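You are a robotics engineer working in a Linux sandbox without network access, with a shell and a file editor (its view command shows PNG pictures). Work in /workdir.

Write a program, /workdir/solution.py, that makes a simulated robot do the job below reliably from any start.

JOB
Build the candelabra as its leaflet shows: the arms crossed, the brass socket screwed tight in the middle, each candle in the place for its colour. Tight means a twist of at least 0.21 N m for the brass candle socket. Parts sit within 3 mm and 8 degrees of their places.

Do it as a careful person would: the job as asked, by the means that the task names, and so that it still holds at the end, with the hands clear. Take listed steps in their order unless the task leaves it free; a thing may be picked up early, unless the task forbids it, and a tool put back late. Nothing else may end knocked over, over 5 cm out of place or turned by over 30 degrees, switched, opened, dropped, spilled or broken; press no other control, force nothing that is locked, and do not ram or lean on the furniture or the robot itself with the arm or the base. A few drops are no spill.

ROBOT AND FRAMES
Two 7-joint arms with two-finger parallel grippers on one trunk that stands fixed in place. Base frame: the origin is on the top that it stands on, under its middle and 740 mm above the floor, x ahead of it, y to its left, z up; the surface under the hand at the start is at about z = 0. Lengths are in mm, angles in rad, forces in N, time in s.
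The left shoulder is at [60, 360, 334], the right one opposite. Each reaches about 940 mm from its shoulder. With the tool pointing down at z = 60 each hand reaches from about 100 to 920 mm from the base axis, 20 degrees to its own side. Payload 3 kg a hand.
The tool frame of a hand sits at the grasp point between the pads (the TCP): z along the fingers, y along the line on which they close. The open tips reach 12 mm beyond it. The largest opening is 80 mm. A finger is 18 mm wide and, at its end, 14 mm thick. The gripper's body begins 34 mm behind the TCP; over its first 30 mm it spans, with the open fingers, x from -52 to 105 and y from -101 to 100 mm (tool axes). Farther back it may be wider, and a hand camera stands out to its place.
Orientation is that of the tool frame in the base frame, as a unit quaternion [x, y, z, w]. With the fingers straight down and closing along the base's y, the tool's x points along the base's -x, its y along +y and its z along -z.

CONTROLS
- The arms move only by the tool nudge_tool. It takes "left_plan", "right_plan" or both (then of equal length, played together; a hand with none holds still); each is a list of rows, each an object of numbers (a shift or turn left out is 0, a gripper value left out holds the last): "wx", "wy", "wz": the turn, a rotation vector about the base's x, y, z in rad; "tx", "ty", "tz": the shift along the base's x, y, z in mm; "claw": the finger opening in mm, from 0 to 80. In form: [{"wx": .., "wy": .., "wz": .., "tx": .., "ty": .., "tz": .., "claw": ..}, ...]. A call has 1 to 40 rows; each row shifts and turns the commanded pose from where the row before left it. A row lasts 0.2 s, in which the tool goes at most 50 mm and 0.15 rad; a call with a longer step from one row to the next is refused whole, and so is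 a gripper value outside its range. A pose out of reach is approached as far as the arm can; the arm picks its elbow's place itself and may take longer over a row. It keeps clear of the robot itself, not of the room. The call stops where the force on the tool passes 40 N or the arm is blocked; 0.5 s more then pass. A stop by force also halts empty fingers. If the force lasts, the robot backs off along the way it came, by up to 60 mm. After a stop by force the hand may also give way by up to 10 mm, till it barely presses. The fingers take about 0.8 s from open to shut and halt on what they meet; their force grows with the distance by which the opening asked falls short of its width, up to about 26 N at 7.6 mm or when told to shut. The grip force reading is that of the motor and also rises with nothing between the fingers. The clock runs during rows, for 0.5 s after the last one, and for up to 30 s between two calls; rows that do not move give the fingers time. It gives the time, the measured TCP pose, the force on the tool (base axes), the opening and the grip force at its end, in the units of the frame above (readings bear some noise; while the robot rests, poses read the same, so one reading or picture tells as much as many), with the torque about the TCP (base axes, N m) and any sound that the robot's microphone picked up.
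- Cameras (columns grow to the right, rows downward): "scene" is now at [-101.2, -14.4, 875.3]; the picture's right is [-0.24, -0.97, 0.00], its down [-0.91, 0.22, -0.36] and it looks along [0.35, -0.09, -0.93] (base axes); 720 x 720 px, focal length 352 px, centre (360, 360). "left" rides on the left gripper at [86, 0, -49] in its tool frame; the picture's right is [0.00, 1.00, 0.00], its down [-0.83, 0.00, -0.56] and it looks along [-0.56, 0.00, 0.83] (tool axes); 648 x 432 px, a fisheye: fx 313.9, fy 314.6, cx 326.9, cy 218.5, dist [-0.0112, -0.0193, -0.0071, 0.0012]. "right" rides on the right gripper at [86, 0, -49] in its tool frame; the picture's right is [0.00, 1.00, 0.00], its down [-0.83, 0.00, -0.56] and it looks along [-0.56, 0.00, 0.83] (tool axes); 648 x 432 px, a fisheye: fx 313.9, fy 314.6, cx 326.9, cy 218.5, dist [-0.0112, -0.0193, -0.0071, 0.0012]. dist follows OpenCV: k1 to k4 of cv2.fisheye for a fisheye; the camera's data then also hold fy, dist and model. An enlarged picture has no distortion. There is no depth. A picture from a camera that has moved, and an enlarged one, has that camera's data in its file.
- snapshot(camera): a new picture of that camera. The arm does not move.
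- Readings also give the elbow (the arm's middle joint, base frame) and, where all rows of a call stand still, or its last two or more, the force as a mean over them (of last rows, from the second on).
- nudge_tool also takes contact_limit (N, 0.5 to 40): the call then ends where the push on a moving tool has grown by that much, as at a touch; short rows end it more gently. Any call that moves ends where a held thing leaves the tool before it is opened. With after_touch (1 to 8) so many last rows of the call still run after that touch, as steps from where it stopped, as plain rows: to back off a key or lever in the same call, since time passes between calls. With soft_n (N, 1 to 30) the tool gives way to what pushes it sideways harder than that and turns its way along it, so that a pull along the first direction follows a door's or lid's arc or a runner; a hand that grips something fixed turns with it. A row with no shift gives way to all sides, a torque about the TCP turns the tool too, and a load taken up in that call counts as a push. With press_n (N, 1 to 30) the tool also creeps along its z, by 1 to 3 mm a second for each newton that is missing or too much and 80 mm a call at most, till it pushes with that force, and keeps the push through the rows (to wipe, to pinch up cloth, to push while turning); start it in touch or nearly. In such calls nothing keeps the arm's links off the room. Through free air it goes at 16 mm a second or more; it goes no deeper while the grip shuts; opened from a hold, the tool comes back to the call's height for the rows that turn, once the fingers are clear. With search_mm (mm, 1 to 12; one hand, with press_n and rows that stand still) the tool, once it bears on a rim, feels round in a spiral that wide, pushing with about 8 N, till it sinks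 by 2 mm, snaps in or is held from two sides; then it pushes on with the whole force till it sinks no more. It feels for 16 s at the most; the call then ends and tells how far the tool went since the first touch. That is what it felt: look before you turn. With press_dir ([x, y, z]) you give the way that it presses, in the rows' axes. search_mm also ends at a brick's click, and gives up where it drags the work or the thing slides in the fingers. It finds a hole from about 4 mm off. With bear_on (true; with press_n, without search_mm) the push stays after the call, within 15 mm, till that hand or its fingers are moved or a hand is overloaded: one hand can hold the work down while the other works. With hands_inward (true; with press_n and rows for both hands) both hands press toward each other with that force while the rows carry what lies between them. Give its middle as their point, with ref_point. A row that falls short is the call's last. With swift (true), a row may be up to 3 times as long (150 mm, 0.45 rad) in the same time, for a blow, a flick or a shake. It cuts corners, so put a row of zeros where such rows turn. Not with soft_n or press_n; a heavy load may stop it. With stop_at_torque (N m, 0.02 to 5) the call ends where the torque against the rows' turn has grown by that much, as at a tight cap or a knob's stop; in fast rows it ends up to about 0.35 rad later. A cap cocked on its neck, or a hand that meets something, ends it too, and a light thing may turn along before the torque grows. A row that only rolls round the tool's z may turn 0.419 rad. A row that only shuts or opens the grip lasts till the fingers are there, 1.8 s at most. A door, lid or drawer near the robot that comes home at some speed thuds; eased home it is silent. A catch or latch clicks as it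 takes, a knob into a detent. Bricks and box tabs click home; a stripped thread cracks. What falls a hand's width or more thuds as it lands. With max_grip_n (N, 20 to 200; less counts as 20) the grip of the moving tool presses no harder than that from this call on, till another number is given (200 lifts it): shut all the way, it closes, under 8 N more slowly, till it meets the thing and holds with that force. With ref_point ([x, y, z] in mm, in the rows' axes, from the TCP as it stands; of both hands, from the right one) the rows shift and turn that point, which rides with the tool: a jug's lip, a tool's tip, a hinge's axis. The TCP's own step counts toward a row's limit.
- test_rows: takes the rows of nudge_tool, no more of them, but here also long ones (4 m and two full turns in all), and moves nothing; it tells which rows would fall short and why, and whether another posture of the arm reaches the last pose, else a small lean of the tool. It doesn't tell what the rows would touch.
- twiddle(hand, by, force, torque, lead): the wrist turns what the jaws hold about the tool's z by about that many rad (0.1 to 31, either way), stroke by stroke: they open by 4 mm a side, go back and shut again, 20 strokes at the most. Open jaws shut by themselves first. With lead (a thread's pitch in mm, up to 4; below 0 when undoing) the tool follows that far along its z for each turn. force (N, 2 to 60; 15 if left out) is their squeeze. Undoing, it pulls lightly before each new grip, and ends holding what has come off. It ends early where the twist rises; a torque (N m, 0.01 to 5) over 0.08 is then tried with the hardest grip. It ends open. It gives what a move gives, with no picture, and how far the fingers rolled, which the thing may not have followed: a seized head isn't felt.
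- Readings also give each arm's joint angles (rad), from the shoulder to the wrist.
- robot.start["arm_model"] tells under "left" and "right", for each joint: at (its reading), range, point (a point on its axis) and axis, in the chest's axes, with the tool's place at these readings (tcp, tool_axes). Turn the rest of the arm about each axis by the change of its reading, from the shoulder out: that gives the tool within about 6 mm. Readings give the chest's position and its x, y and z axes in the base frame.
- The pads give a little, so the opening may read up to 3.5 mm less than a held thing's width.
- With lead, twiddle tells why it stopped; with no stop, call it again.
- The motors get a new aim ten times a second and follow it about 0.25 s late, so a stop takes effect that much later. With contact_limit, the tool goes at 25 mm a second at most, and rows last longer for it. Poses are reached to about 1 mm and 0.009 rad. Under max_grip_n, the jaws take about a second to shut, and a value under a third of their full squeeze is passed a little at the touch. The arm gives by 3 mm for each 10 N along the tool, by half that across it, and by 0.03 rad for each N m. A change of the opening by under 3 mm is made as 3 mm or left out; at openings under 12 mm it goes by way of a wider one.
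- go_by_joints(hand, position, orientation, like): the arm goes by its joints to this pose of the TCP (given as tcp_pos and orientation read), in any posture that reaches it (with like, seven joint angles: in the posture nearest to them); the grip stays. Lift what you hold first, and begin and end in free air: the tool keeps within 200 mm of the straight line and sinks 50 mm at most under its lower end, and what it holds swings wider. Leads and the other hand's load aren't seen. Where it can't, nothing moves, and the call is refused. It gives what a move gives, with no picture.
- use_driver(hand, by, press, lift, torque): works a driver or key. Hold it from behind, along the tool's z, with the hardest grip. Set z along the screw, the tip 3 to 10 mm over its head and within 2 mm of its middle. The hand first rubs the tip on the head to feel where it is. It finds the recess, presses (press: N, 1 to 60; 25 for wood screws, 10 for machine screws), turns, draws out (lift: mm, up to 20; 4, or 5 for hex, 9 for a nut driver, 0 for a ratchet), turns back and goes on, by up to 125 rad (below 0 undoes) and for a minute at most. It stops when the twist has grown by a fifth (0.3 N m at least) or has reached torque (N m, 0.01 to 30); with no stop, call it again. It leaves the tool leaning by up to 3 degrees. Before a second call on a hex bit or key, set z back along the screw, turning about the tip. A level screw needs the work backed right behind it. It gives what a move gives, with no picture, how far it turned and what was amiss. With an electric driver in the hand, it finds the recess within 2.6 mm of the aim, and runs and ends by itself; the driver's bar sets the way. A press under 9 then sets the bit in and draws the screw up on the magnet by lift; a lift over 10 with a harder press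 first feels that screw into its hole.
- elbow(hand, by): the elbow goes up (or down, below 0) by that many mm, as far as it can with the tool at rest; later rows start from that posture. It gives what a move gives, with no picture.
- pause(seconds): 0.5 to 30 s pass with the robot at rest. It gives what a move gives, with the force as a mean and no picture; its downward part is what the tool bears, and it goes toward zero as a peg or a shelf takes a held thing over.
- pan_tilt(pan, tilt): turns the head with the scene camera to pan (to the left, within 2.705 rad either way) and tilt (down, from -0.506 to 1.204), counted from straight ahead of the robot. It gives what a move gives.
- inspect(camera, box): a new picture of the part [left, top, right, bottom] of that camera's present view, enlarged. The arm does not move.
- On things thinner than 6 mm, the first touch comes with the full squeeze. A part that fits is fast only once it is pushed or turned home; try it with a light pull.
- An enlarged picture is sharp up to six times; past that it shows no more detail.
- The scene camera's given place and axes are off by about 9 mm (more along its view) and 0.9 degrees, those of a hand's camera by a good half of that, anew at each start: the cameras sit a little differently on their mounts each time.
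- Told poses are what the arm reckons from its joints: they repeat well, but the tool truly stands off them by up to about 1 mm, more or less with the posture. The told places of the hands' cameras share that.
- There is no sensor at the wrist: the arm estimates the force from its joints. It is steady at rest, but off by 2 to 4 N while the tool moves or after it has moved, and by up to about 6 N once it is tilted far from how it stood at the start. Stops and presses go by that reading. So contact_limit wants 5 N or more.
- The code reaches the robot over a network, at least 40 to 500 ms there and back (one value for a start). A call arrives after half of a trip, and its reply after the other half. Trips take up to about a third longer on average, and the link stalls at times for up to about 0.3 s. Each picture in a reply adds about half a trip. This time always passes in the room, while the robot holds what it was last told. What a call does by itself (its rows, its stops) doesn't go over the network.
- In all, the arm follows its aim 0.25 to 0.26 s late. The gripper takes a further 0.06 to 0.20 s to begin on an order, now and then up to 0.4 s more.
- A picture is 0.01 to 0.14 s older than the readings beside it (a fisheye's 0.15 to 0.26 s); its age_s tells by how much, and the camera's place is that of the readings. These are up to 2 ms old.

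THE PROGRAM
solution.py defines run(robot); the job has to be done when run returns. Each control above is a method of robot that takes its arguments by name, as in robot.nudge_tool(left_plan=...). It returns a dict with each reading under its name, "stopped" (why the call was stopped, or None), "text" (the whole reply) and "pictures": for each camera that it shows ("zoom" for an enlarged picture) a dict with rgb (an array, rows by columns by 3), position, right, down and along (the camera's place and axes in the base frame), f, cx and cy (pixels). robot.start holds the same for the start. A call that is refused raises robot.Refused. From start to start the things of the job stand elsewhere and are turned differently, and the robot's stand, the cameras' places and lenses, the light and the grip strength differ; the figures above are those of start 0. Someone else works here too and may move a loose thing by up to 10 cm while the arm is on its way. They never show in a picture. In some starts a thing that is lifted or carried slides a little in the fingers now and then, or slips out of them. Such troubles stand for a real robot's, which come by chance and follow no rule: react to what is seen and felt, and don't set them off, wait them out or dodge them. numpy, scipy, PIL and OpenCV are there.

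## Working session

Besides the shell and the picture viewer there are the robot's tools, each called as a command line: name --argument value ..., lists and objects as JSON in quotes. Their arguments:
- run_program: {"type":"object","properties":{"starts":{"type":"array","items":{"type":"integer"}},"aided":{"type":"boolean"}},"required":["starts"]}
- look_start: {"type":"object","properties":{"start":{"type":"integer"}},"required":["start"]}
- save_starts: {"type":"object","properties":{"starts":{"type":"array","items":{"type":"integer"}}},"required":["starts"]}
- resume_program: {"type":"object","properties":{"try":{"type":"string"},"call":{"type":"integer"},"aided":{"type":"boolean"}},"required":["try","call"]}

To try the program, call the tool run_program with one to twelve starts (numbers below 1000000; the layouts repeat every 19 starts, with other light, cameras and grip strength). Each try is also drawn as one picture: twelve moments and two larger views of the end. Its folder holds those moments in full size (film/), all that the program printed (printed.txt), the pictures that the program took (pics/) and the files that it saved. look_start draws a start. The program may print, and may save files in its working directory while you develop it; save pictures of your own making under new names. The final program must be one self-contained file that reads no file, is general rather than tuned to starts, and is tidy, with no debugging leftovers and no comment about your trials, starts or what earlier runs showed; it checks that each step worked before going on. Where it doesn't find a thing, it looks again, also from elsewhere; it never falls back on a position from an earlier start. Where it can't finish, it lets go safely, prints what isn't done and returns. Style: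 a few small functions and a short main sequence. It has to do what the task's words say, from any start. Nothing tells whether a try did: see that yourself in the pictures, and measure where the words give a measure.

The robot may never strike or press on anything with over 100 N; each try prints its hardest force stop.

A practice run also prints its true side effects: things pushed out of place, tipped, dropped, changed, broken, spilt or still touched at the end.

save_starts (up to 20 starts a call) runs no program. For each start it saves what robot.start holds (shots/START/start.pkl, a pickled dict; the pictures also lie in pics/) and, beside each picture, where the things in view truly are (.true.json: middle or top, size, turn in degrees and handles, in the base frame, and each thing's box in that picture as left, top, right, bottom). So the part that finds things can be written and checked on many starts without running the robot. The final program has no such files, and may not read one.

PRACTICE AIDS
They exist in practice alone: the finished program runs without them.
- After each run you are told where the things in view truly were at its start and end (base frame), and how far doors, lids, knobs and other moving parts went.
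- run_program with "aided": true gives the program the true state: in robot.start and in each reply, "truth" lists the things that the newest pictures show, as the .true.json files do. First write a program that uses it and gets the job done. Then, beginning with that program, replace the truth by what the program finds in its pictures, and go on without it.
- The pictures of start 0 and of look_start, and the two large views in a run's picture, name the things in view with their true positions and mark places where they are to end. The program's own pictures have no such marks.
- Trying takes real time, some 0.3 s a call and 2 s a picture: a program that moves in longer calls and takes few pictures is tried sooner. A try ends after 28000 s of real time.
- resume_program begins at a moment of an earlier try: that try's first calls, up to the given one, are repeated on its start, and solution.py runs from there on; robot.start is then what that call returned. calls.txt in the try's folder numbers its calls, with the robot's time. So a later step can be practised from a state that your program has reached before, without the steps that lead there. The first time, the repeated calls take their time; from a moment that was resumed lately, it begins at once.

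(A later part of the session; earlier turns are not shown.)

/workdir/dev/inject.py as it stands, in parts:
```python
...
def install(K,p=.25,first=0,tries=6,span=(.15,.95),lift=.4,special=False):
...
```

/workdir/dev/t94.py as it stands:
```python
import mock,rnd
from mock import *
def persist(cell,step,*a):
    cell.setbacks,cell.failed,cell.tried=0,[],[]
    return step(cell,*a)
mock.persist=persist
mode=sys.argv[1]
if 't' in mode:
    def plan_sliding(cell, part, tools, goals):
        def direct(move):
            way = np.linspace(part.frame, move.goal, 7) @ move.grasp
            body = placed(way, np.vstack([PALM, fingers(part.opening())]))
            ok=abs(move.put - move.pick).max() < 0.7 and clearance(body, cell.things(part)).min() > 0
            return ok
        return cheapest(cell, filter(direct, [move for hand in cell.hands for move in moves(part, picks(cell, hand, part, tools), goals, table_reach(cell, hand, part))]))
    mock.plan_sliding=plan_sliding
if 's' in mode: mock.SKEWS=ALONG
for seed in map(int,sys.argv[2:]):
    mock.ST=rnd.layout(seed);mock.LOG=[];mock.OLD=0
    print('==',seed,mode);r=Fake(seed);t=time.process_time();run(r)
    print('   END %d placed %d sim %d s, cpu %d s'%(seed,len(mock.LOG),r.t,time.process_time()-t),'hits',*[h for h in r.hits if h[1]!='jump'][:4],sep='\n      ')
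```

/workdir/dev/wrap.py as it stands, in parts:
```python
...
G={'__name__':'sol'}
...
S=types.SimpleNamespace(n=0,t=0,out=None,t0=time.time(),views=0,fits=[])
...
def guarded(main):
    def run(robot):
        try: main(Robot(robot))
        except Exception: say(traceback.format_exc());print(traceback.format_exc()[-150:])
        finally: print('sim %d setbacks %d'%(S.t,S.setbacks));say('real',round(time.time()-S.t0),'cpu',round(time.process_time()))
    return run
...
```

```bash
cd /workdir/dev; cp -r ../src src_030; cat > ../solution.py <<'E'
import sys,os; sys.path.insert(0,'/workdir/dev')
os.environ['OMP_NUM_THREADS']=os.environ['OPENBLAS_NUM_THREADS']='1'
import wrap,inject
wrap.S.cap=3000
inject.install(int(os.getcwd().split('start')[-1])+1000,p=.33,tries=8,span=(.05,.9),lift=.3)
run=wrap.guarded(wrap.G['run'])
E
export OMP_NUM_THREADS=1; (timeout 280 python -u t94.py n 303 302 304 306 308 310 > o0.txt 2>&1 &) ; timeout 280 python -u t94.py n 312 314 316 318 320 322 > o1.txt 2>&1; sleep 10; grep -h "END\|Not done\|drag\|FAILED" o0.txt o1.txt | cut -c1-150
```

```text
  drag round bead [194. 383.] -> [334. 383.] 6.3
   END 303 placed 20 sim 1272 s, cpu 37 s
   END 302 placed 20 sim 1155 s, cpu 34 s
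   END 304 placed 20 sim 1140 s, cpu 36 s
   END 306 placed 20 sim 1172 s, cpu 47 s
   END 308 placed 20 sim 1123 s, cpu 36 s
  drag drip pan [  74. -237.] -> [ 214. -307.] 11.7
   END 310 placed 20 sim 1235 s, cpu 39 s
   END 312 placed 20 sim 1100 s, cpu 33 s
   END 314 placed 20 sim 1389 s, cpu 197 s
  drag long bead [148. 281.] -> [218. 141.] 8.5
   END 316 placed 20 sim 1302 s, cpu 46 s
```

```bash
pkill -9 -f t94.py; cd /workdir/dev; tail -n 6 o1.txt | cut -c1-150
```

```text
  stroke ('left', np.float64(-2.88), np.float64(4.8))
   END 316 placed 20 sim 1302 s, cpu 46 s
      hits
      (42, 'nudge', -1, array([ 228., -351.,   61.]), [], 2)
      (43, 'joints', -1, array([ 228., -351.,   61.]), [], 2)
== 318 n
```

run_program --starts '[20,21,22,23,24,25,26,27,28,29,30,31]'

```text
start 20: the program ran to its end; ended at 1085 s after 856 calls; force stops 0; side effects: none; picture: runs/030_start20/film.png
truly, at the start (base frame, mm): candelabra foot middle [407.0, 101.0, 67.0], turned 93.0 degrees; long wooden bead middle [133.0, 183.0, 17.0], turned -16.0 degrees; long candle arm middle [179.0, 511.0, 13.0], turned 127.0 degrees; round wooden bead middle [354.0, 332.0, 13.0], turned -71.0 degrees; short candle arm middle [302.0, 474.0, 13.0], turned 95.0 degrees; brass collar middle [278.0, 296.0, 6.0], turned -131.0 degrees; drip pan middle [278.0, 65.0, 5.0], turned -89.0 degrees; drip pan middle [385.0, -33.0, 5.0], turned -79.0 degrees; silver candle socket middle [245.0, 241.0, 20.0], turned -89.0 degrees; drip pan middle [77.0, 74.0, 5.0], turned -98.0 degrees; silver candle socket middle [340.0, -98.0, 20.0], turned 57.0 degrees; drip pan middle [171.0, 60.0, 5.0], turned 158.0 degrees; silver candle socket middle [145.0, -118.0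, 20.0], turned -47.0 degrees; drip pan middle [285.0, -172.0, 5.0], turned -156.0 degrees; silver candle socket middle [267.0, -255.0, 20.0], turned -140.0 degrees; red dinner candle middle [420.0, 511.0, 50.0], turned -93.0 degrees
truly, at the end (base frame, mm): candelabra foot middle [407.0, 101.0, 67.0], turned 93.0 degrees; long wooden bead middle [407.0, 102.0, 47.0], turned -73.0 degrees; long candle arm middle [407.0, 102.0, 76.0], turned -178.0 degrees; round wooden bead middle [406.0, 102.0, 86.0], turned 105.0 degrees; short candle arm middle [406.0, 102.0, 111.0], turned 91.0 degrees; drip pan middle [307.0, 97.0, 77.0], turned -65.0 degrees; drip pan middle [407.0, 34.0, 112.0], turned -62.0 degrees; silver candle socket middle [490.0, 302.0, 20.0], turned 65.0 degrees; drip pan middle [405.0, 170.0, 112.0], turned 168.0 degrees; silver candle socket middle [340.0, -98.0, 20.0], turned 57.0 degrees; drip pan middle [407.0, 102.0, 124.0], turned 85.0 degrees; silver candle socket middle [145.0, -118.0, 20.0], turned -47.0 degrees; drip pan middle [507.0, 106.0, 77.0], turned -169.0 degrees; silver candle socket middle [267.0, -255.0, 20.0], turned -140.0 degrees; red dinner candle middle [420.0, 511.0, 50.0], turned -93.0 degrees; cream dinner candle middle [426.0, 603.0, 50.0], turned -93.0 degrees
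Not done (gave up): silver socket, silver socket, silver socket, silver socket, red candle, cream candle, crea
sim 1085 setbacks 11

start 21: the program ran to its end; ended at 1827 s after 1087 calls; force stops 0; side effects: none; picture: runs/030_start21/film.png
truly, at the start (base frame, mm): candelabra foot middle [361.0, 15.0, 67.0], turned -72.0 degrees; long wooden bead middle [320.0, 259.0, 17.0], turned 73.0 degrees; long candle arm middle [220.0, 166.0, 13.0], turned -70.0 degrees; round wooden bead middle [471.0, 466.0, 13.0], turned 156.0 degrees; short candle arm middle [574.0, 236.0, 13.0], turned -101.0 degrees; drip pan middle [337.0, 183.0, 5.0], turned 59.0 degrees; drip pan middle [372.0, -367.0, 5.0], turned 177.0 degrees; silver candle socket middle [544.0, 60.0, 20.0], turned -82.0 degrees; drip pan middle [76.0, -180.0, 5.0], turned 46.0 degrees; silver candle socket middle [297.0, -170.0, 20.0], turned -38.0 degrees; drip pan middle [160.0, 1.0, 5.0], turned -96.0 degrees; silver candle socket middle [279.0, -250.0, 20.0], turned 140.0 degrees; drip pan middle [155.0, -91.0, 5.0], turned -85.0 degrees; silver candle socket middle [291.0, -304.0, 20.0], turned 171.0 degrees; red dinner candle middle [440.0, 250.0, 50.0], turned -83.0 degrees; cream dinner candle middle [429.0, 342.0, 50.0], turned -83.0 degrees
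truly, at the end (base frame, mm): candelabra foot middle [361.0, 15.0, 67.0], turned -72.0 degrees; long wooden bead middle [362.0, 16.0, 47.0], turned 76.0 degrees; long candle arm middle [361.0, 15.0, 77.0], turned -70.0 degrees; round wooden bead middle [732.0, 98.0, 5.0], turned 119.0 degrees; short candle arm middle [574.0, 236.0, 13.0], turned -101.0 degrees; brass collar middle [570.0, 398.0, 6.0], turned -83.0 degrees; drip pan middle [337.0, 183.0, 5.0], turned 59.0 degrees; drip pan middle [410.0, -300.0, 5.0], turned -170.0 degrees; silver candle socket middle [392.0, -381.0, 20.0], turned 158.0 degrees; drip pan middle [76.0, -180.0, 5.0], turned 46.0 degrees; silver candle socket middle [297.0, -170.0, 20.0], turned -38.0 degrees; drip pan middle [160.0, 1.0, 5.0], turned -96.0 degrees; silver candle socket middle [279.0, -250.0, 20.0], turned 140.0 degrees; drip pan middle [155.0, -91.0, 5.0], turned -85.0 degrees; silver candle socket middle [291.0, -304.0, 20.0], turned 171.0 degrees; red dinner candle middle [440.0, 250.0, 50.0], turned -83.0 degrees
Not done (gave up): round bead, short arm, brass collar, drip pan, brass socket, drip pan, drip pan, drip pan,
sim 1826 setbacks 11

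start 22: the program ran to its end; ended at 1559 s after 1213 calls; force stops 0; side effects: none; picture: runs/030_start22/film.png
truly, at the start (base frame, mm): candelabra foot middle [220.0, 60.0, 67.0], turned 41.0 degrees; long wooden bead middle [568.0, 483.0, 17.0], turned -45.0 degrees; long candle arm middle [167.0, 333.0, 13.0], turned -100.0 degrees; round wooden bead middle [623.0, 391.0, 13.0], turned 2.0 degrees; short candle arm middle [288.0, 239.0, 13.0], turned 57.0 degrees; brass collar middle [374.0, 447.0, 6.0], turned 157.0 degrees; drip pan middle [336.0, -378.0, 5.0], turned 172.0 degrees; drip pan middle [348.0, -37.0, 5.0], turned 154.0 degrees; silver candle socket middle [423.0, 8.0, 20.0], turned -30.0 degrees; drip pan middle [518.0, 63.0, 5.0], turned -38.0 degrees; silver candle socket middle [363.0, -218.0, 20.0], turned 36.0 degrees; drip pan middle [147.0, -100.0, 5.0], turned 179.0 degrees; silver candle socket middle [213.0, -297.0, 20.0], turned 75.0 degrees; drip pan middle [109.0, -233.0, 5.0], turned -85.0 degrees; silver candle socket middle [460.0, -253.0, 20.0], turned -161.0 degrees; red dinner candle middle [459.0, 307.0, 50.0], turned -88.0 degrees
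truly, at the end (base frame, mm): candelabra foot middle [220.0, 60.0, 67.0], turned 40.0 degrees; long wooden bead middle [220.0, 60.0, 47.0], turned -155.0 degrees; long candle arm middle [220.0, 61.0, 76.0], turned 130.0 degrees; round wooden bead middle [220.0, 60.0, 86.0], turned -49.0 degrees; short candle arm middle [219.0, 60.0, 111.0], turned 40.0 degrees; drip pan middle [272.0, 104.0, 112.0], turned 154.0 degrees; drip pan middle [155.0, 138.0, 77.0], turned 92.0 degrees; silver candle socket middle [279.0, 7.0, 13.0], turned 75.0 degrees; drip pan middle [220.0, 61.0, 124.0], turned 29.0 degrees; silver candle socket middle [167.0, 17.0, 131.0], turned -5.0 degrees; drip pan middle [167.0, 17.0, 112.0], turned -126.0 degrees; silver candle socket middle [283.0, -16.0, 96.0], turned 41.0 degrees; drip pan middle [283.0, -16.0, 77.0], turned 117.0 degrees; silver candle socket middle [156.0, 138.0, 96.0], turned -5.0 degrees; red dinner candle middle [459.0, 307.0, 50.0], turned -88.0 degrees; cream dinner candle middle [456.0, 398.0, 50.0], turned -88.0 degrees
Not done (gave up): silver socket, red candle, cream candle, cream candle, orange candle, orange candle
sim 1559 setbacks 15

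start 23: the program ran to its end; ended at 1595 s after 934 calls; force stops 0; side effects: none; picture: runs/030_start23/film.png
truly, at the start (base frame, mm): candelabra foot middle [546.0, -77.0, 67.0], turned 93.0 degrees; long wooden bead middle [566.0, 175.0, 17.0], turned -135.0 degrees; long candle arm middle [173.0, 4.0, 13.0], turned -83.0 degrees; round wooden bead middle [200.0, -154.0, 13.0], turned -93.0 degrees; short candle arm middle [320.0, 298.0, 13.0], turned 99.0 degrees; brass collar middle [393.0, 304.0, 6.0], turned 145.0 degrees; drip pan middle [263.0, -22.0, 5.0], turned 30.0 degrees; drip pan middle [281.0, -383.0, 5.0], turned 166.0 degrees; silver candle socket middle [279.0, -118.0, 20.0], turned -169.0 degrees; silver candle socket middle [324.0, -308.0, 20.0], turned -177.0 degrees; drip pan middle [408.0, -172.0, 5.0], turned 102.0 degrees; silver candle socket middle [438.0, -377.0, 20.0], turned 24.0 degrees; drip pan middle [396.0, -444.0, 5.0], turned 119.0 degrees; silver candle socket middle [294.0, -517.0, 20.0], turned 74.0 degrees; red dinner candle middle [411.0, 82.0, 50.0], turned -108.0 degrees; cream dinner candle middle [439.0, 170.0, 50.0], turned -108.0 degrees
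truly, at the end (base frame, mm): candelabra foot middle [657.0, 203.0, 79.0], turned 73.0 degrees; long wooden bead middle [662.0, 202.0, 59.0], turned 145.0 degrees; long candle arm middle [654.0, 204.0, 88.0], turned 164.0 degrees; round wooden bead middle [652.0, 204.0, 97.0], turned -167.0 degrees; short candle arm middle [645.0, 205.0, 121.0], turned 76.0 degrees; drip pan middle [642.0, 205.0, 134.0], turned -2.0 degrees; drip pan middle [544.0, 302.0, 5.0], turned 47.0 degrees; silver candle socket middle [279.0, -118.0, 20.0], turned -169.0 degrees; drip pan middle [469.0, 289.0, 5.0], turned -152.0 degrees; silver candle socket middle [324.0, -308.0, 20.0], turned -177.0 degrees; drip pan middle [680.0, 235.0, 39.0], turned 43.0 degrees; silver candle socket middle [438.0, -377.0, 20.0], turned 24.0 degrees; drip pan middle [396.0, -444.0, 5.0], turned 119.0 degrees; red dinner candle middle [411.0, 82.0, 50.0], turned -108.0 degrees; cream dinner candle middle [439.0, 170.0, 50.0], turned -108.0 degrees; cream dinner candle middle [397.0, 38.0, 50.0], turned -108.0 degrees
Not done (gave up): drip pan, drip pan, silver socket, silver socket, silver socket, silver socket, red candle
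sim 1595 setbacks 10

start 24: the program ran to its end; ended at 2213 s after 1542 calls; force stops 0; side effects: none; picture: runs/030_start24/film.png
truly, at the start (base frame, mm): candelabra foot middle [310.0, -223.0, 67.0], turned 175.0 degrees; long wooden bead middle [397.0, -42.0, 17.0], turned -47.0 degrees; long candle arm middle [204.0, 241.0, 13.0], turned 68.0 degrees; round wooden bead middle [287.0, 18.0, 13.0], turned 27.0 degrees; short candle arm middle [335.0, 203.0, 13.0], turned -89.0 degrees; brass collar middle [536.0, 255.0, 6.0], turned -158.0 degrees; drip pan middle [204.0, 23.0, 5.0], turned 132.0 degrees; drip pan middle [338.0, -337.0, 5.0], turned -38.0 degrees; silver candle socket middle [191.0, -224.0, 20.0], turned 36.0 degrees; drip pan middle [316.0, -493.0, 5.0], turned 88.0 degrees; silver candle socket middle [439.0, -282.0, 20.0], turned 134.0 degrees; drip pan middle [497.0, -77.0, 5.0], turned -148.0 degrees; silver candle socket middle [466.0, -368.0, 20.0], turned -91.0 degrees; drip pan middle [222.0, -62.0, 5.0], turned 103.0 degrees; silver candle socket middle [347.0, -564.0, 20.0], turned 95.0 degrees; red dinner candle middle [464.0, 109.0, 50.0], turned -82.0 degrees
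truly, at the end (base frame, mm): candelabra foot middle [310.0, -223.0, 67.0], turned 175.0 degrees; long wooden bead middle [310.0, -223.0, 47.0], turned -98.0 degrees; long candle arm middle [310.0, -223.0, 76.0], turned -96.0 degrees; round wooden bead middle [310.0, -223.0, 86.0], turned -16.0 degrees; short candle arm middle [310.0, -223.0, 111.0], turned -7.0 degrees; brass collar middle [310.0, -224.0, 114.0], turned 120.0 degrees; drip pan middle [301.0, -322.0, 77.0], turned 36.0 degrees; drip pan middle [378.0, -231.0, 112.0], turned 75.0 degrees; silver candle socket middle [321.0, -123.0, 96.0], turned -45.0 degrees; drip pan middle [243.0, -216.0, 112.0], turned -77.0 degrees; silver candle socket middle [301.0, -323.0, 96.0], turned 68.0 degrees; drip pan middle [321.0, -123.0, 77.0], turned -89.0 degrees; silver candle socket middle [378.0, -231.0, 131.0], turned -63.0 degrees; drip pan middle [311.0, -223.0, 124.0], turned 141.0 degrees; silver candle socket middle [243.0, -215.0, 131.0], turned 164.0 degrees; red dinner candle middle [310.0, -223.0, 186.0], turned -82.0 degrees
sim 2213 setbacks 9

start 25: the program ran to its end; ended at 2488 s after 1832 calls; force stops 0; side effects: cb cup2 was dropped, not set down; cb short was dropped, not set down; cb cup3 was dropped, not set down; cb long was dropped, not set down; picture: runs/030_start25/film.png
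truly, at the start (base frame, mm): candelabra foot middle [269.0, -85.0, 67.0], turned 73.0 degrees; long wooden bead middle [242.0, 87.0, 17.0], turned -32.0 degrees; long candle arm middle [190.0, 231.0, 13.0], turned -175.0 degrees; round wooden bead middle [610.0, 111.0, 13.0], turned 123.0 degrees; short candle arm middle [539.0, -131.0, 13.0], turned 35.0 degrees; brass collar middle [464.0, 332.0, 6.0], turned 45.0 degrees; drip pan middle [339.0, -196.0, 5.0], turned 179.0 degrees; drip pan middle [263.0, -366.0, 5.0], turned -129.0 degrees; silver candle socket middle [392.0, -56.0, 20.0], turned 21.0 degrees; drip pan middle [173.0, -252.0, 5.0], turned -174.0 degrees; silver candle socket middle [410.0, -411.0, 20.0], turned -6.0 degrees; drip pan middle [339.0, -491.0, 5.0], turned 20.0 degrees; silver candle socket middle [439.0, -475.0, 20.0], turned 134.0 degrees; drip pan middle [309.0, -270.0, 5.0], turned 35.0 degrees; silver candle socket middle [332.0, -636.0, 20.0], turned 59.0 degrees; red dinner candle middle [450.0, 150.0, 50.0], turned -90.0 degrees
truly, at the end (base frame, mm): candelabra foot middle [277.0, -83.0, 67.0], turned 80.0 degrees; long wooden bead middle [277.0, -83.0, 47.0], turned -48.0 degrees; long candle arm middle [277.0, -83.0, 76.0], turned -100.0 degrees; round wooden bead middle [278.0, -83.0, 86.0], turned -38.0 degrees; short candle arm middle [277.0, -83.0, 111.0], turned -12.0 degrees; brass collar middle [278.0, -83.0, 114.0], turned 98.0 degrees; drip pan middle [210.0, -69.0, 112.0], turned 152.0 degrees; drip pan middle [344.0, -97.0, 112.0], turned -11.0 degrees; silver candle socket middle [211.0, -68.0, 131.0], turned -9.0 degrees; drip pan middle [294.0, 16.0, 77.0], turned -169.0 degrees; drip pan middle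 [278.0, -83.0, 124.0], turned 33.0 degrees; silver candle socket middle [294.0, 16.0, 96.0], turned 127.0 degrees; drip pan middle [260.0, -182.0, 77.0], turned 4.0 degrees; silver candle socket middle [260.0, -182.0, 96.0], turned 80.0 degrees; red dinner candle middle [450.0, 150.0, 50.0], turned -90.0 degrees; cream dinner candle middle [450.0, 242.0, 50.0], turned -90.0 degrees
Not done (gave up): silver socket, red candle, cream candle, cream candle, orange candle, orange candle
sim 2487 setbacks 24

start 26: the program ran to its end; ended at 2060 s after 1242 calls; force stops 0; side effects: none; picture: runs/030_start26/film.png
truly, at the start (base frame, mm): candelabra foot middle [365.0, 103.0, 67.0], turned 117.0 degrees; long wooden bead middle [399.0, -33.0, 17.0], turned 132.0 degrees; long candle arm middle [56.0, 178.0, 13.0], turned 138.0 degrees; round wooden bead middle [415.0, 500.0, 13.0], turned 94.0 degrees; short candle arm middle [243.0, 331.0, 13.0], turned -96.0 degrees; brass collar middle [485.0, 72.0, 6.0], turned -79.0 degrees; drip pan middle [123.0, -80.0, 5.0], turned -88.0 degrees; drip pan middle [413.0, -370.0, 5.0], turned -53.0 degrees; silver candle socket middle [475.0, -11.0, 20.0], turned -84.0 degrees; drip pan middle [150.0, -260.0, 5.0], turned 100.0 degrees; silver candle socket middle [321.0, -141.0, 20.0], turned 19.0 degrees; drip pan middle [314.0, -412.0, 5.0], turned 6.0 degrees; silver candle socket middle [332.0, -235.0, 20.0], turned -146.0 degrees; drip pan middle [266.0, -47.0, 5.0], turned -70.0 degrees; silver candle socket middle [338.0, -321.0, 20.0], turned 105.0 degrees; red dinner candle middle [500.0, 339.0, 50.0], turned -92.0 degrees
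truly, at the end (base frame, mm): candelabra foot middle [365.0, 103.0, 67.0], turned 117.0 degrees; long wooden bead middle [365.0, 103.0, 47.0], turned 144.0 degrees; long candle arm middle [365.0, 103.0, 76.0], turned -153.0 degrees; round wooden bead middle [365.0, 103.0, 86.0], turned 87.0 degrees; short candle arm middle [365.0, 103.0, 111.0], turned -62.0 degrees; brass collar middle [365.0, 103.0, 114.0], turned -114.0 degrees; drip pan middle [397.0, 43.0, 112.0], turned 76.0 degrees; drip pan middle [276.0, 59.0, 77.0], turned -26.0 degrees; silver candle socket middle [332.0, 163.0, 131.0], turned -100.0 degrees; drip pan middle [365.0, 104.0, 124.0], turned -100.0 degrees; silver candle socket middle [455.0, 149.0, 96.0], turned 3.0 degrees; drip pan middle [333.0, 163.0, 112.0], turned -26.0 degrees; silver candle socket middle [276.0, 58.0, 96.0], turned -59.0 degrees; drip pan middle [455.0, 148.0, 77.0], turned -74.0 degrees; silver candle socket middle [397.0, 44.0, 131.0], turned 133.0 degrees; red dinner candle middle [365.0, 104.0, 186.0], turned -138.0 degrees
sim 2059 setbacks 8

start 27: the program ran to its end; ended at 2620 s after 1639 calls; force stops 0; side effects: none; picture: runs/030_start27/film.png
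truly, at the start (base frame, mm): candelabra foot middle [239.0, -11.0, 67.0], turned 158.0 degrees; long wooden bead middle [166.0, 295.0, 17.0], turned 46.0 degrees; long candle arm middle [487.0, 60.0, 13.0], turned 66.0 degrees; round wooden bead middle [6.0, 88.0, 13.0], turned 103.0 degrees; short candle arm middle [249.0, 159.0, 13.0], turned -100.0 degrees; brass collar middle [119.0, 113.0, 6.0], turned -40.0 degrees; drip pan middle [86.0, -64.0, 5.0], turned 30.0 degrees; drip pan middle [156.0, -522.0, 5.0], turned -138.0 degrees; silver candle socket middle [335.0, -234.0, 20.0], turned 179.0 degrees; drip pan middle [230.0, -407.0, 5.0], turned 59.0 degrees; silver candle socket middle [401.0, -281.0, 20.0], turned 79.0 degrees; drip pan middle [137.0, -199.0, 5.0], turned -10.0 degrees; silver candle socket middle [314.0, -312.0, 20.0], turned 87.0 degrees; drip pan middle [231.0, -307.0, 5.0], turned 77.0 degrees; silver candle socket middle [406.0, -425.0, 20.0], turned -135.0 degrees; red dinner candle middle [345.0, 204.0, 50.0], turned -102.0 degrees
truly, at the end (base frame, mm): candelabra foot middle [239.0, -11.0, 67.0], turned 157.0 degrees; long wooden bead middle [240.0, -11.0, 47.0], turned -40.0 degrees; long candle arm middle [239.0, -11.0, 76.0], turned 157.0 degrees; round wooden bead middle [239.0, -12.0, 86.0], turned -66.0 degrees; short candle arm middle [239.0, -11.0, 111.0], turned -112.0 degrees; brass collar middle [239.0, -11.0, 114.0], turned 121.0 degrees; drip pan middle [239.0, -11.0, 124.0], turned 96.0 degrees; drip pan middle [147.0, 28.0, 77.0], turned -13.0 degrees; silver candle socket middle [331.0, -49.0, 96.0], turned 155.0 degrees; drip pan middle [214.0, -74.0, 112.0], turned 112.0 degrees; silver candle socket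 middle [264.0, 52.0, 131.0], turned 162.0 degrees; drip pan middle [265.0, 52.0, 112.0], turned 120.0 degrees; silver candle socket middle [147.0, 27.0, 96.0], turned 140.0 degrees; drip pan middle [332.0, -49.0, 77.0], turned 54.0 degrees; silver candle socket middle [214.0, -74.0, 131.0], turned -83.0 degrees; red dinner candle middle [239.0, -11.0, 186.0], turned -53.0 degrees
sim 2619 setbacks 17

start 28: the program ran to its end; ended at 1474 s after 1237 calls; force stops 0; side effects: none; picture: runs/030_start28/film.png
truly, at the start (base frame, mm): candelabra foot middle [196.0, -2.0, 67.0], turned 162.0 degrees; long wooden bead middle [222.0, -129.0, 17.0], turned 122.0 degrees; long candle arm middle [74.0, 171.0, 13.0], turned 145.0 degrees; round wooden bead middle [553.0, 350.0, 13.0], turned -132.0 degrees; short candle arm middle [537.0, 49.0, 13.0], turned -4.0 degrees; brass collar middle [539.0, 123.0, 6.0], turned -4.0 degrees; drip pan middle [164.0, -448.0, 5.0], turned -81.0 degrees; drip pan middle [153.0, -187.0, 5.0], turned -70.0 degrees; silver candle socket middle [401.0, -134.0, 20.0], turned 19.0 degrees; drip pan middle [305.0, -514.0, 5.0], turned 2.0 degrees; silver candle socket middle [315.0, -333.0, 20.0], turned -65.0 degrees; drip pan middle [229.0, -195.0, 5.0], turned 5.0 degrees; silver candle socket middle [264.0, -277.0, 20.0], turned -119.0 degrees; drip pan middle [320.0, -149.0, 5.0], turned -59.0 degrees; silver candle socket middle [295.0, -391.0, 20.0], turned 39.0 degrees; red dinner candle middle [350.0, 255.0, 50.0], turned -89.0 degrees
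truly, at the end (base frame, mm): candelabra foot middle [197.0, -2.0, 67.0], turned 162.0 degrees; long wooden bead middle [197.0, -2.0, 47.0], turned -87.0 degrees; long candle arm middle [197.0, -2.0, 76.0], turned -110.0 degrees; round wooden bead middle [197.0, -3.0, 86.0], turned -172.0 degrees; short candle arm middle [197.0, -2.0, 111.0], turned -19.0 degrees; brass collar middle [197.0, -2.0, 114.0], turned -89.0 degrees; drip pan middle [231.0, 92.0, 77.0], turned 69.0 degrees; drip pan middle [164.0, -96.0, 77.0], turned -34.0 degrees; silver candle socket middle [232.0, 92.0, 96.0], turned 135.0 degrees; drip pan middle [262.0, -25.0, 112.0], turned 77.0 degrees; silver candle socket middle [133.0, 20.0, 131.0], turned -174.0 degrees; drip pan middle [197.0, -3.0, 124.0], turned -15.0 degrees; silver candle socket middle [163.0, -96.0, 96.0], turned 145.0 degrees; drip pan middle [133.0, 20.0, 112.0], turned -24.0 degrees; silver candle socket middle [261.0, -25.0, 131.0], turned -86.0 degrees; red dinner candle middle [197.0, -3.0, 186.0], turned -78.0 degrees
sim 1474 setbacks 11

start 29: the program ran to its end; ended at 1460 s after 1144 calls; force stops 1, the hardest at 43 N; side effects: none; picture: runs/030_start29/film.png
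truly, at the start (base frame, mm): candelabra foot middle [196.0, -193.0, 67.0], turned 143.0 degrees; long wooden bead middle [232.0, -58.0, 17.0], turned -106.0 degrees; long candle arm middle [255.0, 130.0, 13.0], turned -90.0 degrees; round wooden bead middle [481.0, -185.0, 13.0], turned -56.0 degrees; short candle arm middle [333.0, 88.0, 13.0], turned -63.0 degrees; brass collar middle [356.0, 287.0, 6.0], turned -176.0 degrees; drip pan middle [147.0, -40.0, 5.0], turned 32.0 degrees; drip pan middle [384.0, -580.0, 5.0], turned -179.0 degrees; silver candle socket middle [453.0, -85.0, 20.0], turned -113.0 degrees; silver candle socket middle [320.0, -213.0, 20.0], turned -158.0 degrees; drip pan middle [390.0, -280.0, 5.0], turned -90.0 degrees; silver candle socket middle [265.0, -413.0, 20.0], turned -157.0 degrees; drip pan middle [408.0, -175.0, 5.0], turned 170.0 degrees; silver candle socket middle [441.0, -491.0, 20.0], turned 79.0 degrees; red dinner candle middle [450.0, 114.0, 50.0], turned -85.0 degrees; cream dinner candle middle [443.0, 205.0, 50.0], turned -85.0 degrees
truly, at the end (base frame, mm): candelabra foot middle [269.0, -140.0, 67.0], turned 165.0 degrees; long wooden bead middle [269.0, -140.0, 47.0], turned -105.0 degrees; long candle arm middle [269.0, -140.0, 77.0], turned -13.0 degrees; round wooden bead middle [269.0, -140.0, 86.0], turned -26.0 degrees; short candle arm middle [269.0, -140.0, 111.0], turned -105.0 degrees; brass collar middle [407.0, 198.0, 6.0], turned -167.0 degrees; drip pan middle [147.0, -40.0, 5.0], turned 32.0 degrees; drip pan middle [384.0, -580.0, 5.0], turned -179.0 degrees; silver candle socket middle [453.0, -85.0, 20.0], turned -113.0 degrees; drip pan middle [226.0, -469.0, 5.0], turned -155.0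 degrees; silver candle socket middle [550.0, -80.0, 20.0], turned -53.0 degrees; drip pan middle [390.0, -280.0, 5.0], turned -90.0 degrees; silver candle socket middle [265.0, -413.0, 20.0], turned -157.0 degrees; drip pan middle [391.0, -380.0, 5.0], turned 125.0 degrees; silver candle socket middle [441.0, -491.0, 20.0], turned 79.0 degrees; red dinner candle middle [569.0, 59.0, 45.0], turned -105.0 degrees
Not done (gave up): brass collar, drip pan, brass socket, drip pan, drip pan, drip pan, drip pan, silver socke
sim 1460 setbacks 14

start 30: the program ran to its end; ended at 1888 s after 1460 calls; force stops 0; side effects: none; picture: runs/030_start30/film.png
truly, at the start (base frame, mm): candelabra foot middle [273.0, -45.0, 67.0], turned -3.0 degrees; long wooden bead middle [448.0, 0.0, 17.0], turned 0.0 degrees; long candle arm middle [219.0, 331.0, 13.0], turned -55.0 degrees; round wooden bead middle [555.0, 372.0, 13.0], turned -116.0 degrees; short candle arm middle [140.0, 27.0, 13.0], turned 82.0 degrees; brass collar middle [522.0, 254.0, 6.0], turned -144.0 degrees; drip pan middle [151.0, -164.0, 5.0], turned -72.0 degrees; drip pan middle [251.0, -494.0, 5.0], turned -53.0 degrees; silver candle socket middle [538.0, -62.0, 20.0], turned 92.0 degrees; drip pan middle [190.0, -246.0, 5.0], turned -86.0 degrees; silver candle socket middle [364.0, -290.0, 20.0], turned 55.0 degrees; drip pan middle [421.0, -146.0, 5.0], turned -75.0 degrees; silver candle socket middle [425.0, -363.0, 20.0], turned 126.0 degrees; drip pan middle [339.0, -212.0, 5.0], turned -139.0 degrees; silver candle socket middle [376.0, -433.0, 20.0], turned -83.0 degrees; red dinner candle middle [421.0, 244.0, 50.0], turned -103.0 degrees
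truly, at the end (base frame, mm): candelabra foot middle [273.0, -45.0, 67.0], turned -3.0 degrees; long wooden bead middle [274.0, -45.0, 47.0], turned -18.0 degrees; long candle arm middle [273.0, -45.0, 76.0], turned -93.0 degrees; round wooden bead middle [273.0, -45.0, 86.0], turned 127.0 degrees; short candle arm middle [273.0, -45.0, 111.0], turned 178.0 degrees; brass collar middle [273.0, -45.0, 114.0], turned 46.0 degrees; drip pan middle [268.0, -145.0, 77.0], turned 164.0 degrees; drip pan middle [205.0, -43.0, 112.0], turned -100.0 degrees; silver candle socket middle [278.0, 55.0, 96.0], turned 109.0 degrees; drip pan middle [342.0, -48.0, 112.0], turned 105.0 degrees; silver candle socket middle [269.0, -146.0, 96.0], turned 26.0 degrees; drip pan middle [274.0, -45.0, 124.0], turned -50.0 degrees; silver candle socket middle [205.0, -42.0, 131.0], turned 153.0 degrees; drip pan middle [278.0, 55.0, 77.0], turned -47.0 degrees; silver candle socket middle [341.0, -48.0, 131.0], turned 64.0 degrees; red dinner candle middle [273.0, -45.0, 186.0], turned -56.0 degrees
sim 1888 setbacks 13

start 31: the program ran to its end; ended at 1479 s after 1151 calls; force stops 0; side effects: none; picture: runs/030_start31/film.png
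truly, at the start (base frame, mm): candelabra foot middle [230.0, -44.0, 67.0], turned 144.0 degrees; long wooden bead middle [299.0, -254.0, 17.0], turned 110.0 degrees; long candle arm middle [331.0, 222.0, 13.0], turned -87.0 degrees; round wooden bead middle [606.0, -9.0, 13.0], turned -85.0 degrees; short candle arm middle [151.0, 165.0, 13.0], turned -46.0 degrees; brass collar middle [423.0, -8.0, 6.0], turned 18.0 degrees; drip pan middle [283.0, -324.0, 5.0], turned -112.0 degrees; drip pan middle [274.0, -492.0, 5.0], turned 34.0 degrees; silver candle socket middle [425.0, -104.0, 20.0], turned -168.0 degrees; silver candle socket middle [204.0, -319.0, 20.0], turned 160.0 degrees; drip pan middle [371.0, -491.0, 5.0], turned 23.0 degrees; silver candle socket middle [378.0, -385.0, 20.0], turned 93.0 degrees; drip pan middle [387.0, -190.0, 5.0], turned 59.0 degrees; silver candle socket middle [426.0, -404.0, 20.0], turned -154.0 degrees; red dinner candle middle [407.0, 162.0, 50.0], turned -87.0 degrees; cream dinner candle middle [402.0, 254.0, 50.0], turned -87.0 degrees
truly, at the end (base frame, mm): candelabra foot middle [230.0, -44.0, 67.0], turned 144.0 degrees; long wooden bead middle [230.0, -43.0, 47.0], turned 79.0 degrees; long candle arm middle [230.0, -43.0, 77.0], turned -125.0 degrees; round wooden bead middle [732.0, -20.0, 5.0], turned -66.0 degrees; short candle arm middle [151.0, 165.0, 13.0], turned -46.0 degrees; brass collar middle [423.0, -8.0, 6.0], turned 18.0 degrees; drip pan middle [283.0, -324.0, 5.0], turned -112.0 degrees; drip pan middle [274.0, -492.0, 5.0], turned 34.0 degrees; silver candle socket middle [425.0, -104.0, 20.0], turned -168.0 degrees; drip pan middle [194.0, -502.0, 5.0], turned -9.0 degrees; silver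 candle socket middle [370.0, -300.0, 20.0], turned -110.0 degrees; drip pan middle [371.0, -491.0, 5.0], turned 23.0 degrees; silver candle socket middle [351.0, -401.0, 20.0], turned -118.0 degrees; drip pan middle [387.0, -190.0, 5.0], turned 59.0 degrees; silver candle socket middle [426.0, -404.0, 20.0], turned -154.0 degrees; red dinner candle middle [407.0, 162.0, 50.0], turned -87.0 degrees
Not done (gave up): round bead, short arm, brass collar, drip pan, brass socket, drip pan, drip pan, drip pan,
sim 1479 setbacks 10
```

```bash
cd /workdir/dev; cat ev; ./ev 030 20 21 22 23 25 29 31 | cut -c1-130
```

```text
#!/bin/bash
r=$1; shift
for k in "$@"; do echo "== $k"; grep -E "INJECT|PRINT|SLIDE|TOPPLE|LUMP|SET_ASIDE|Error" /workdir/runs/${r}_start$k/log.txt | awk '/INJECT|PRINT/{on=1} on' | grep -v "injected" | sed 's/  */ /g; s/\[ /[/g; s/^ \?\([0-9]*\) [0-9.]*|/\1/; s/PRINT Setback: /! /; s/\.[0-9]*\([] ]\)/\1/g; s/ yaw [-0-9.]*//; s/ lean 0.000//; s/SET_ASIDE/aside/; s/INJECT way/DROP/; s/ cost [0-9]*//' | cut -c1-70; done
== 20
188 INJECT lift drip pan [77 73 51]
216 aside drip pan [72 71 0 ]
236 aside brass socket [532 467 15 ] lean 1.571
255 aside brass socket [549 360 15 ] lean 1.571
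329 DROP long arm [323 513 167]
341 aside long arm [322 533 0 ]
365 aside long arm [322 533 0 ]
656 DROP drip pan [337 -17 172]
785 DROP silver socket [390 112 316 ]
814 aside silver socket [157 302 0 ]
831 ! the left arm did not get through
834 ! the left arm did not get through
837 ! the left arm did not get through
840 ! the left arm did not get through
842 ! the left arm did not get through
844 ! the left arm did not get through
846 ! the left arm did not get through
846 PRINT Not done (gave up): silver socket, silver socket, silver soc
846 aside silver socket [156 302 0]
== 21
131 ! the brass collar slipped out of the fingers
144 aside brass collar [192 465 12 ] lean 1.571
164 aside brass collar [567 405 12 ] lean 1.571
187 aside drip pan [372 -367 0 ]
201 ! the drip pan slipped out of the fingers
215 aside drip pan [372 -368 0 ]
232 aside brass socket [301 380 15 ] lean 1.571
258 aside brass socket [389 -218 15 ] lean 1.571
282 aside silver socket [544 61 0 ]
337 DROP long arm [221 165 110]
406 DROP round bead [447 113 181]
514 LUMP []
514 ! could not find: round bead
607 LUMP []
607 ! could not find: round bead
700 LUMP []
700 ! could not find: round bead
808 LUMP [(155, -35, 139, 68)]
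808 ! could not find: round bead
897 LUMP [(159, -35, -138, 67)]
897 ! could not find: round bead
988 LUMP []
988 ! could not find: round bead
1085 LUMP []
1085 ! could not find: round bead
1085 PRINT Not done (gave up): round bead, short arm, brass collar, dr
== 22
183 DROP long arm [389 39 272]
195 aside long arm [421 58 14 ] lean 1.571
195 TOPPLE long arm
199 SLIDE right long arm at [421 58] -> [445 24 14 ]
228 aside drip pan [107 -232 0 ]
252 aside brass socket [388 386 15 ] lean 1.571
279 aside brass socket [403 -105 15 ] lean 1.571
297 aside silver socket [212 -296 0 ]
403 ! the short arm is not where it was
528 DROP brass socket [320 -1 158 ]
683 ! the drip pan slipped out of the fingers
794 DROP drip pan [522 -95 147]
877 DROP silver socket [303 84 210]
890 aside silver socket [348 -52 13] lean 1.571
907 aside silver socket [390 -159 13] lean 1.571
971 DROP silver socket [295 -34 193]
1049 DROP silver socket [318 38 161]
1081 aside silver socket [298 2 13] lean 1.571
1081 aside silver socket [298 2 13] lean 1.571
1081 ! no way to bring the silver socket to its place
1095 aside silver socket [298 1 13] lean 1.571
1095 aside silver socket [298 1 13] lean 1.571
1095 ! no way to bring the silver socket to its place
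1117 aside silver socket [298 1 13] lean 1.571
1117 aside silver socket [298 1 13] lean 1.571
1117 ! no way to bring the silver socket to its place
1132 aside silver socket [298 1 13] lean 1.571
1132 aside silver socket [298 1 13] lean 1.571
1132 ! no way to bring the silver socket to its place
1179 aside silver socket [298 1 13] lean 1.571
1179 aside silver socket [298 1 13] lean 1.571
1179 ! no way to bring the silver socket to its place
1198 aside silver socket [298 1 13] lean 1.571
1198 aside silver socket [298 1 13] lean 1.571
1198 ! no way to bring the silver socket to its place
1211 aside silver socket [298 1 13] lean 1.571
1211 aside silver socket [298 1 13] lean 1.571
1211 ! no way to bring the silver socket to its place
1211 PRINT Not done (gave up): silver socket, red candle, cream candle
== 23
285 INJECT lift short arm [320 297 47]
506 DROP drip pan [407 -171 108]
560 aside drip pan [202 -548 0 ]
606 aside drip pan [279 -382 0 ]
639 DROP drip pan [445 359 218]
760 LUMP [(192, 470, 336, 72)]
760 aside stray part [470 336 13 ]
760 ! could not find: drip pan
870 LUMP [(139, 480, 337, 70), (53, 447, 335, 77)]
870 aside stray part [480 337 18 ]
885 ! the stray part slipped out of the fingers
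897 ! could not find the foot
906 ! could not find the foot
915 ! could not find the foot
924 ! could not find the foot
933 ! could not find the foot
933 PRINT Not done (gave up): drip pan, drip pan, silver socket, silve
== 25
178 ! the brass socket is not where it was
242 aside brass socket [600 -35 15 ] lean 1.571
246 SLIDE right brass socket at [600 -35] -> [530 34 15 ]
274 aside brass socket [534 24 15 ] lean 1.571
291 aside brass socket [530 336 15 ] lean 1.571
305 ! the brass socket slipped out of the fingers
324 aside brass socket [560 318 15 ] lean 1.571
341 aside brass socket [493 389 15 ] lean 1.571
408 DROP long arm [268 -88 221]
534 DROP round bead [299 -85 219]
584 DROP short arm [541 -130 168 ]
705 INJECT lift brass socket [490 399 62 ]
719 aside brass socket [461 404 15 ] lean 1.571
735 ! the brass socket slipped out of the fingers
748 aside brass socket [550 393 15 ] lean 1.571
914 DROP drip pan [284 -232 122]
982 ! the drip pan slipped out of the fingers
1010 aside drip pan [339 -197 0 ]
1072 ! the drip pan slipped out of the fingers
1103 ! the drip pan slipped out of the fingers
1153 DROP silver socket [375 -55 168]
1166 aside silver socket [400 -89 0 ]
1211 aside silver socket [410 -412 0 ]
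1247 DROP silver socket [265 -186 193]
1297 aside silver socket [60 449 13] lean 1.571
1301 SLIDE left silver socket at [60 449] -> [200 449 13]
1305 ! the silver socket is not where it was
1331 aside silver socket [279 -184 13] lean 1.571
1331 aside silver socket [332 -636 0 ]
1375 aside silver socket [393 -56 0 ]
1391 DROP silver socket [506 -51 79]
1439 aside silver socket [60 449 13] lean 1.571
1443 SLIDE left silver socket at [60 449] -> [200 449 13]
1447 ! the silver socket is not where it was
1485 aside silver socket [279 -184 13] lean 1.571
1485 ! no way to bring the silver socket to its place
1534 aside silver socket [59 449 13] lean 1.571
1538 SLIDE left silver socket at [59 449] -> [199 449 13]
1542 ! the silver socket is not where it was
1568 aside silver socket [279 -184 13] lean 1.571
1568 aside silver socket [279 -184 13] lean 1.571
1568 ! no way to bring the silver socket to its place
1610 aside silver socket [279 -184 13] lean 1.571
1610 aside silver socket [279 -184 13] lean 1.571
1610 ! no way to bring the silver socket to its place
1680 aside silver socket [61 449 13] lean 1.571
1684 SLIDE left silver socket at [61 449] -> [201 449 13]
1687 ! the silver socket is not where it was
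1714 aside silver socket [279 -185 13] lean 1.571
1714 aside silver socket [279 -185 13] lean 1.571
1714 ! no way to bring the silver socket to its place
1755 aside silver socket [279 -184 13] lean 1.571
1755 aside silver socket [279 -184 13] lean 1.571
1755 ! no way to bring the silver socket to its place
1823 aside silver socket [59 449 13] lean 1.571
1827 SLIDE left silver socket at [59 449] -> [199 449 13]
1830 ! the silver socket is not where it was
1830 PRINT Not done (gave up): silver socket, red candle, cream candle
== 29
40 ! the foot is not where it was
57 ! the foot is not where it was
76 ! the foot is not where it was
93 ! the foot is not where it was
241 aside foot [195 -193 0 ]
264 aside drip pan [406 -173 0 ]
284 aside drip pan [91 -466 0 ]
288 SLIDE right drip pan at [91 -466] -> [231 -466 0 ]
302 aside brass socket [541 17 15 ] lean 1.571
315 ! the brass socket is not where it was
327 aside brass socket [539 69 15 ] lean 1.571
345 aside silver socket [319 -211 0 ]
403 INJECT lift long arm [255 130 48]
526 DROP brass collar [406 196 217]
557 aside brass collar [408 200 0 ]
573 aside brass collar [408 200 0 ]
592 aside brass collar [408 200 0 ]
610 aside brass collar [408 200 0 ]
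610 aside brass collar [408 200 0 ]
610 ! no way to bring the brass collar to its place
644 aside brass collar [407 197 0 ]
644 aside brass collar [407 197 0 ]
644 ! no way to bring the brass collar to its place
657 aside brass collar [408 197 0 ]
657 aside brass collar [408 197 0 ]
657 ! no way to bring the brass collar to its place
772 LUMP [(160, 455, 69, 74), (78, 77, -740, 48)]
772 aside stray part [455 69 33 ]
788 ! could not find: orange candle
888 LUMP [(454, 347, 120, 45), (17, 431, 224, 30)]
888 aside stray part [347 120 -2 ]
904 ! could not find: orange candle
1005 LUMP [(435, 350, 120, 46)]
1005 aside stray part [350 120 -2 ]
1021 ! could not find: orange candle
1125 LUMP [(468, 348, 120, 45)]
1125 aside stray part [348 120 -2 ]
1141 ! could not find: orange candle
1141 PRINT Not done (gave up): brass collar, drip pan, brass socket, d
== 31
264 DROP long bead [287 -212 133 ]
338 DROP long arm [328 249 118]
366 aside long arm [327 271 0 ]
428 INJECT lift round bead [606 -8 50]
537 LUMP [(33, 673, -10, 10)]
537 aside stray part [673 -10 -2 ]
541 SLIDE right stray part at [673 -10] -> [603 -10 -2 ]
548 ! the fingers missed the stray part
648 LUMP []
648 ! could not find: round bead
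744 LUMP []
744 ! could not find: round bead
857 LUMP [(164, -35, 142, 69)]
857 ! could not find: round bead
953 LUMP [(31, -37, -154, 62)]
953 ! could not find: round bead
1048 LUMP []
1048 ! could not find: round bead
1149 LUMP []
1149 ! could not find: round bead
1149 PRINT Not done (gave up): round bead, short arm, brass collar, dr
```

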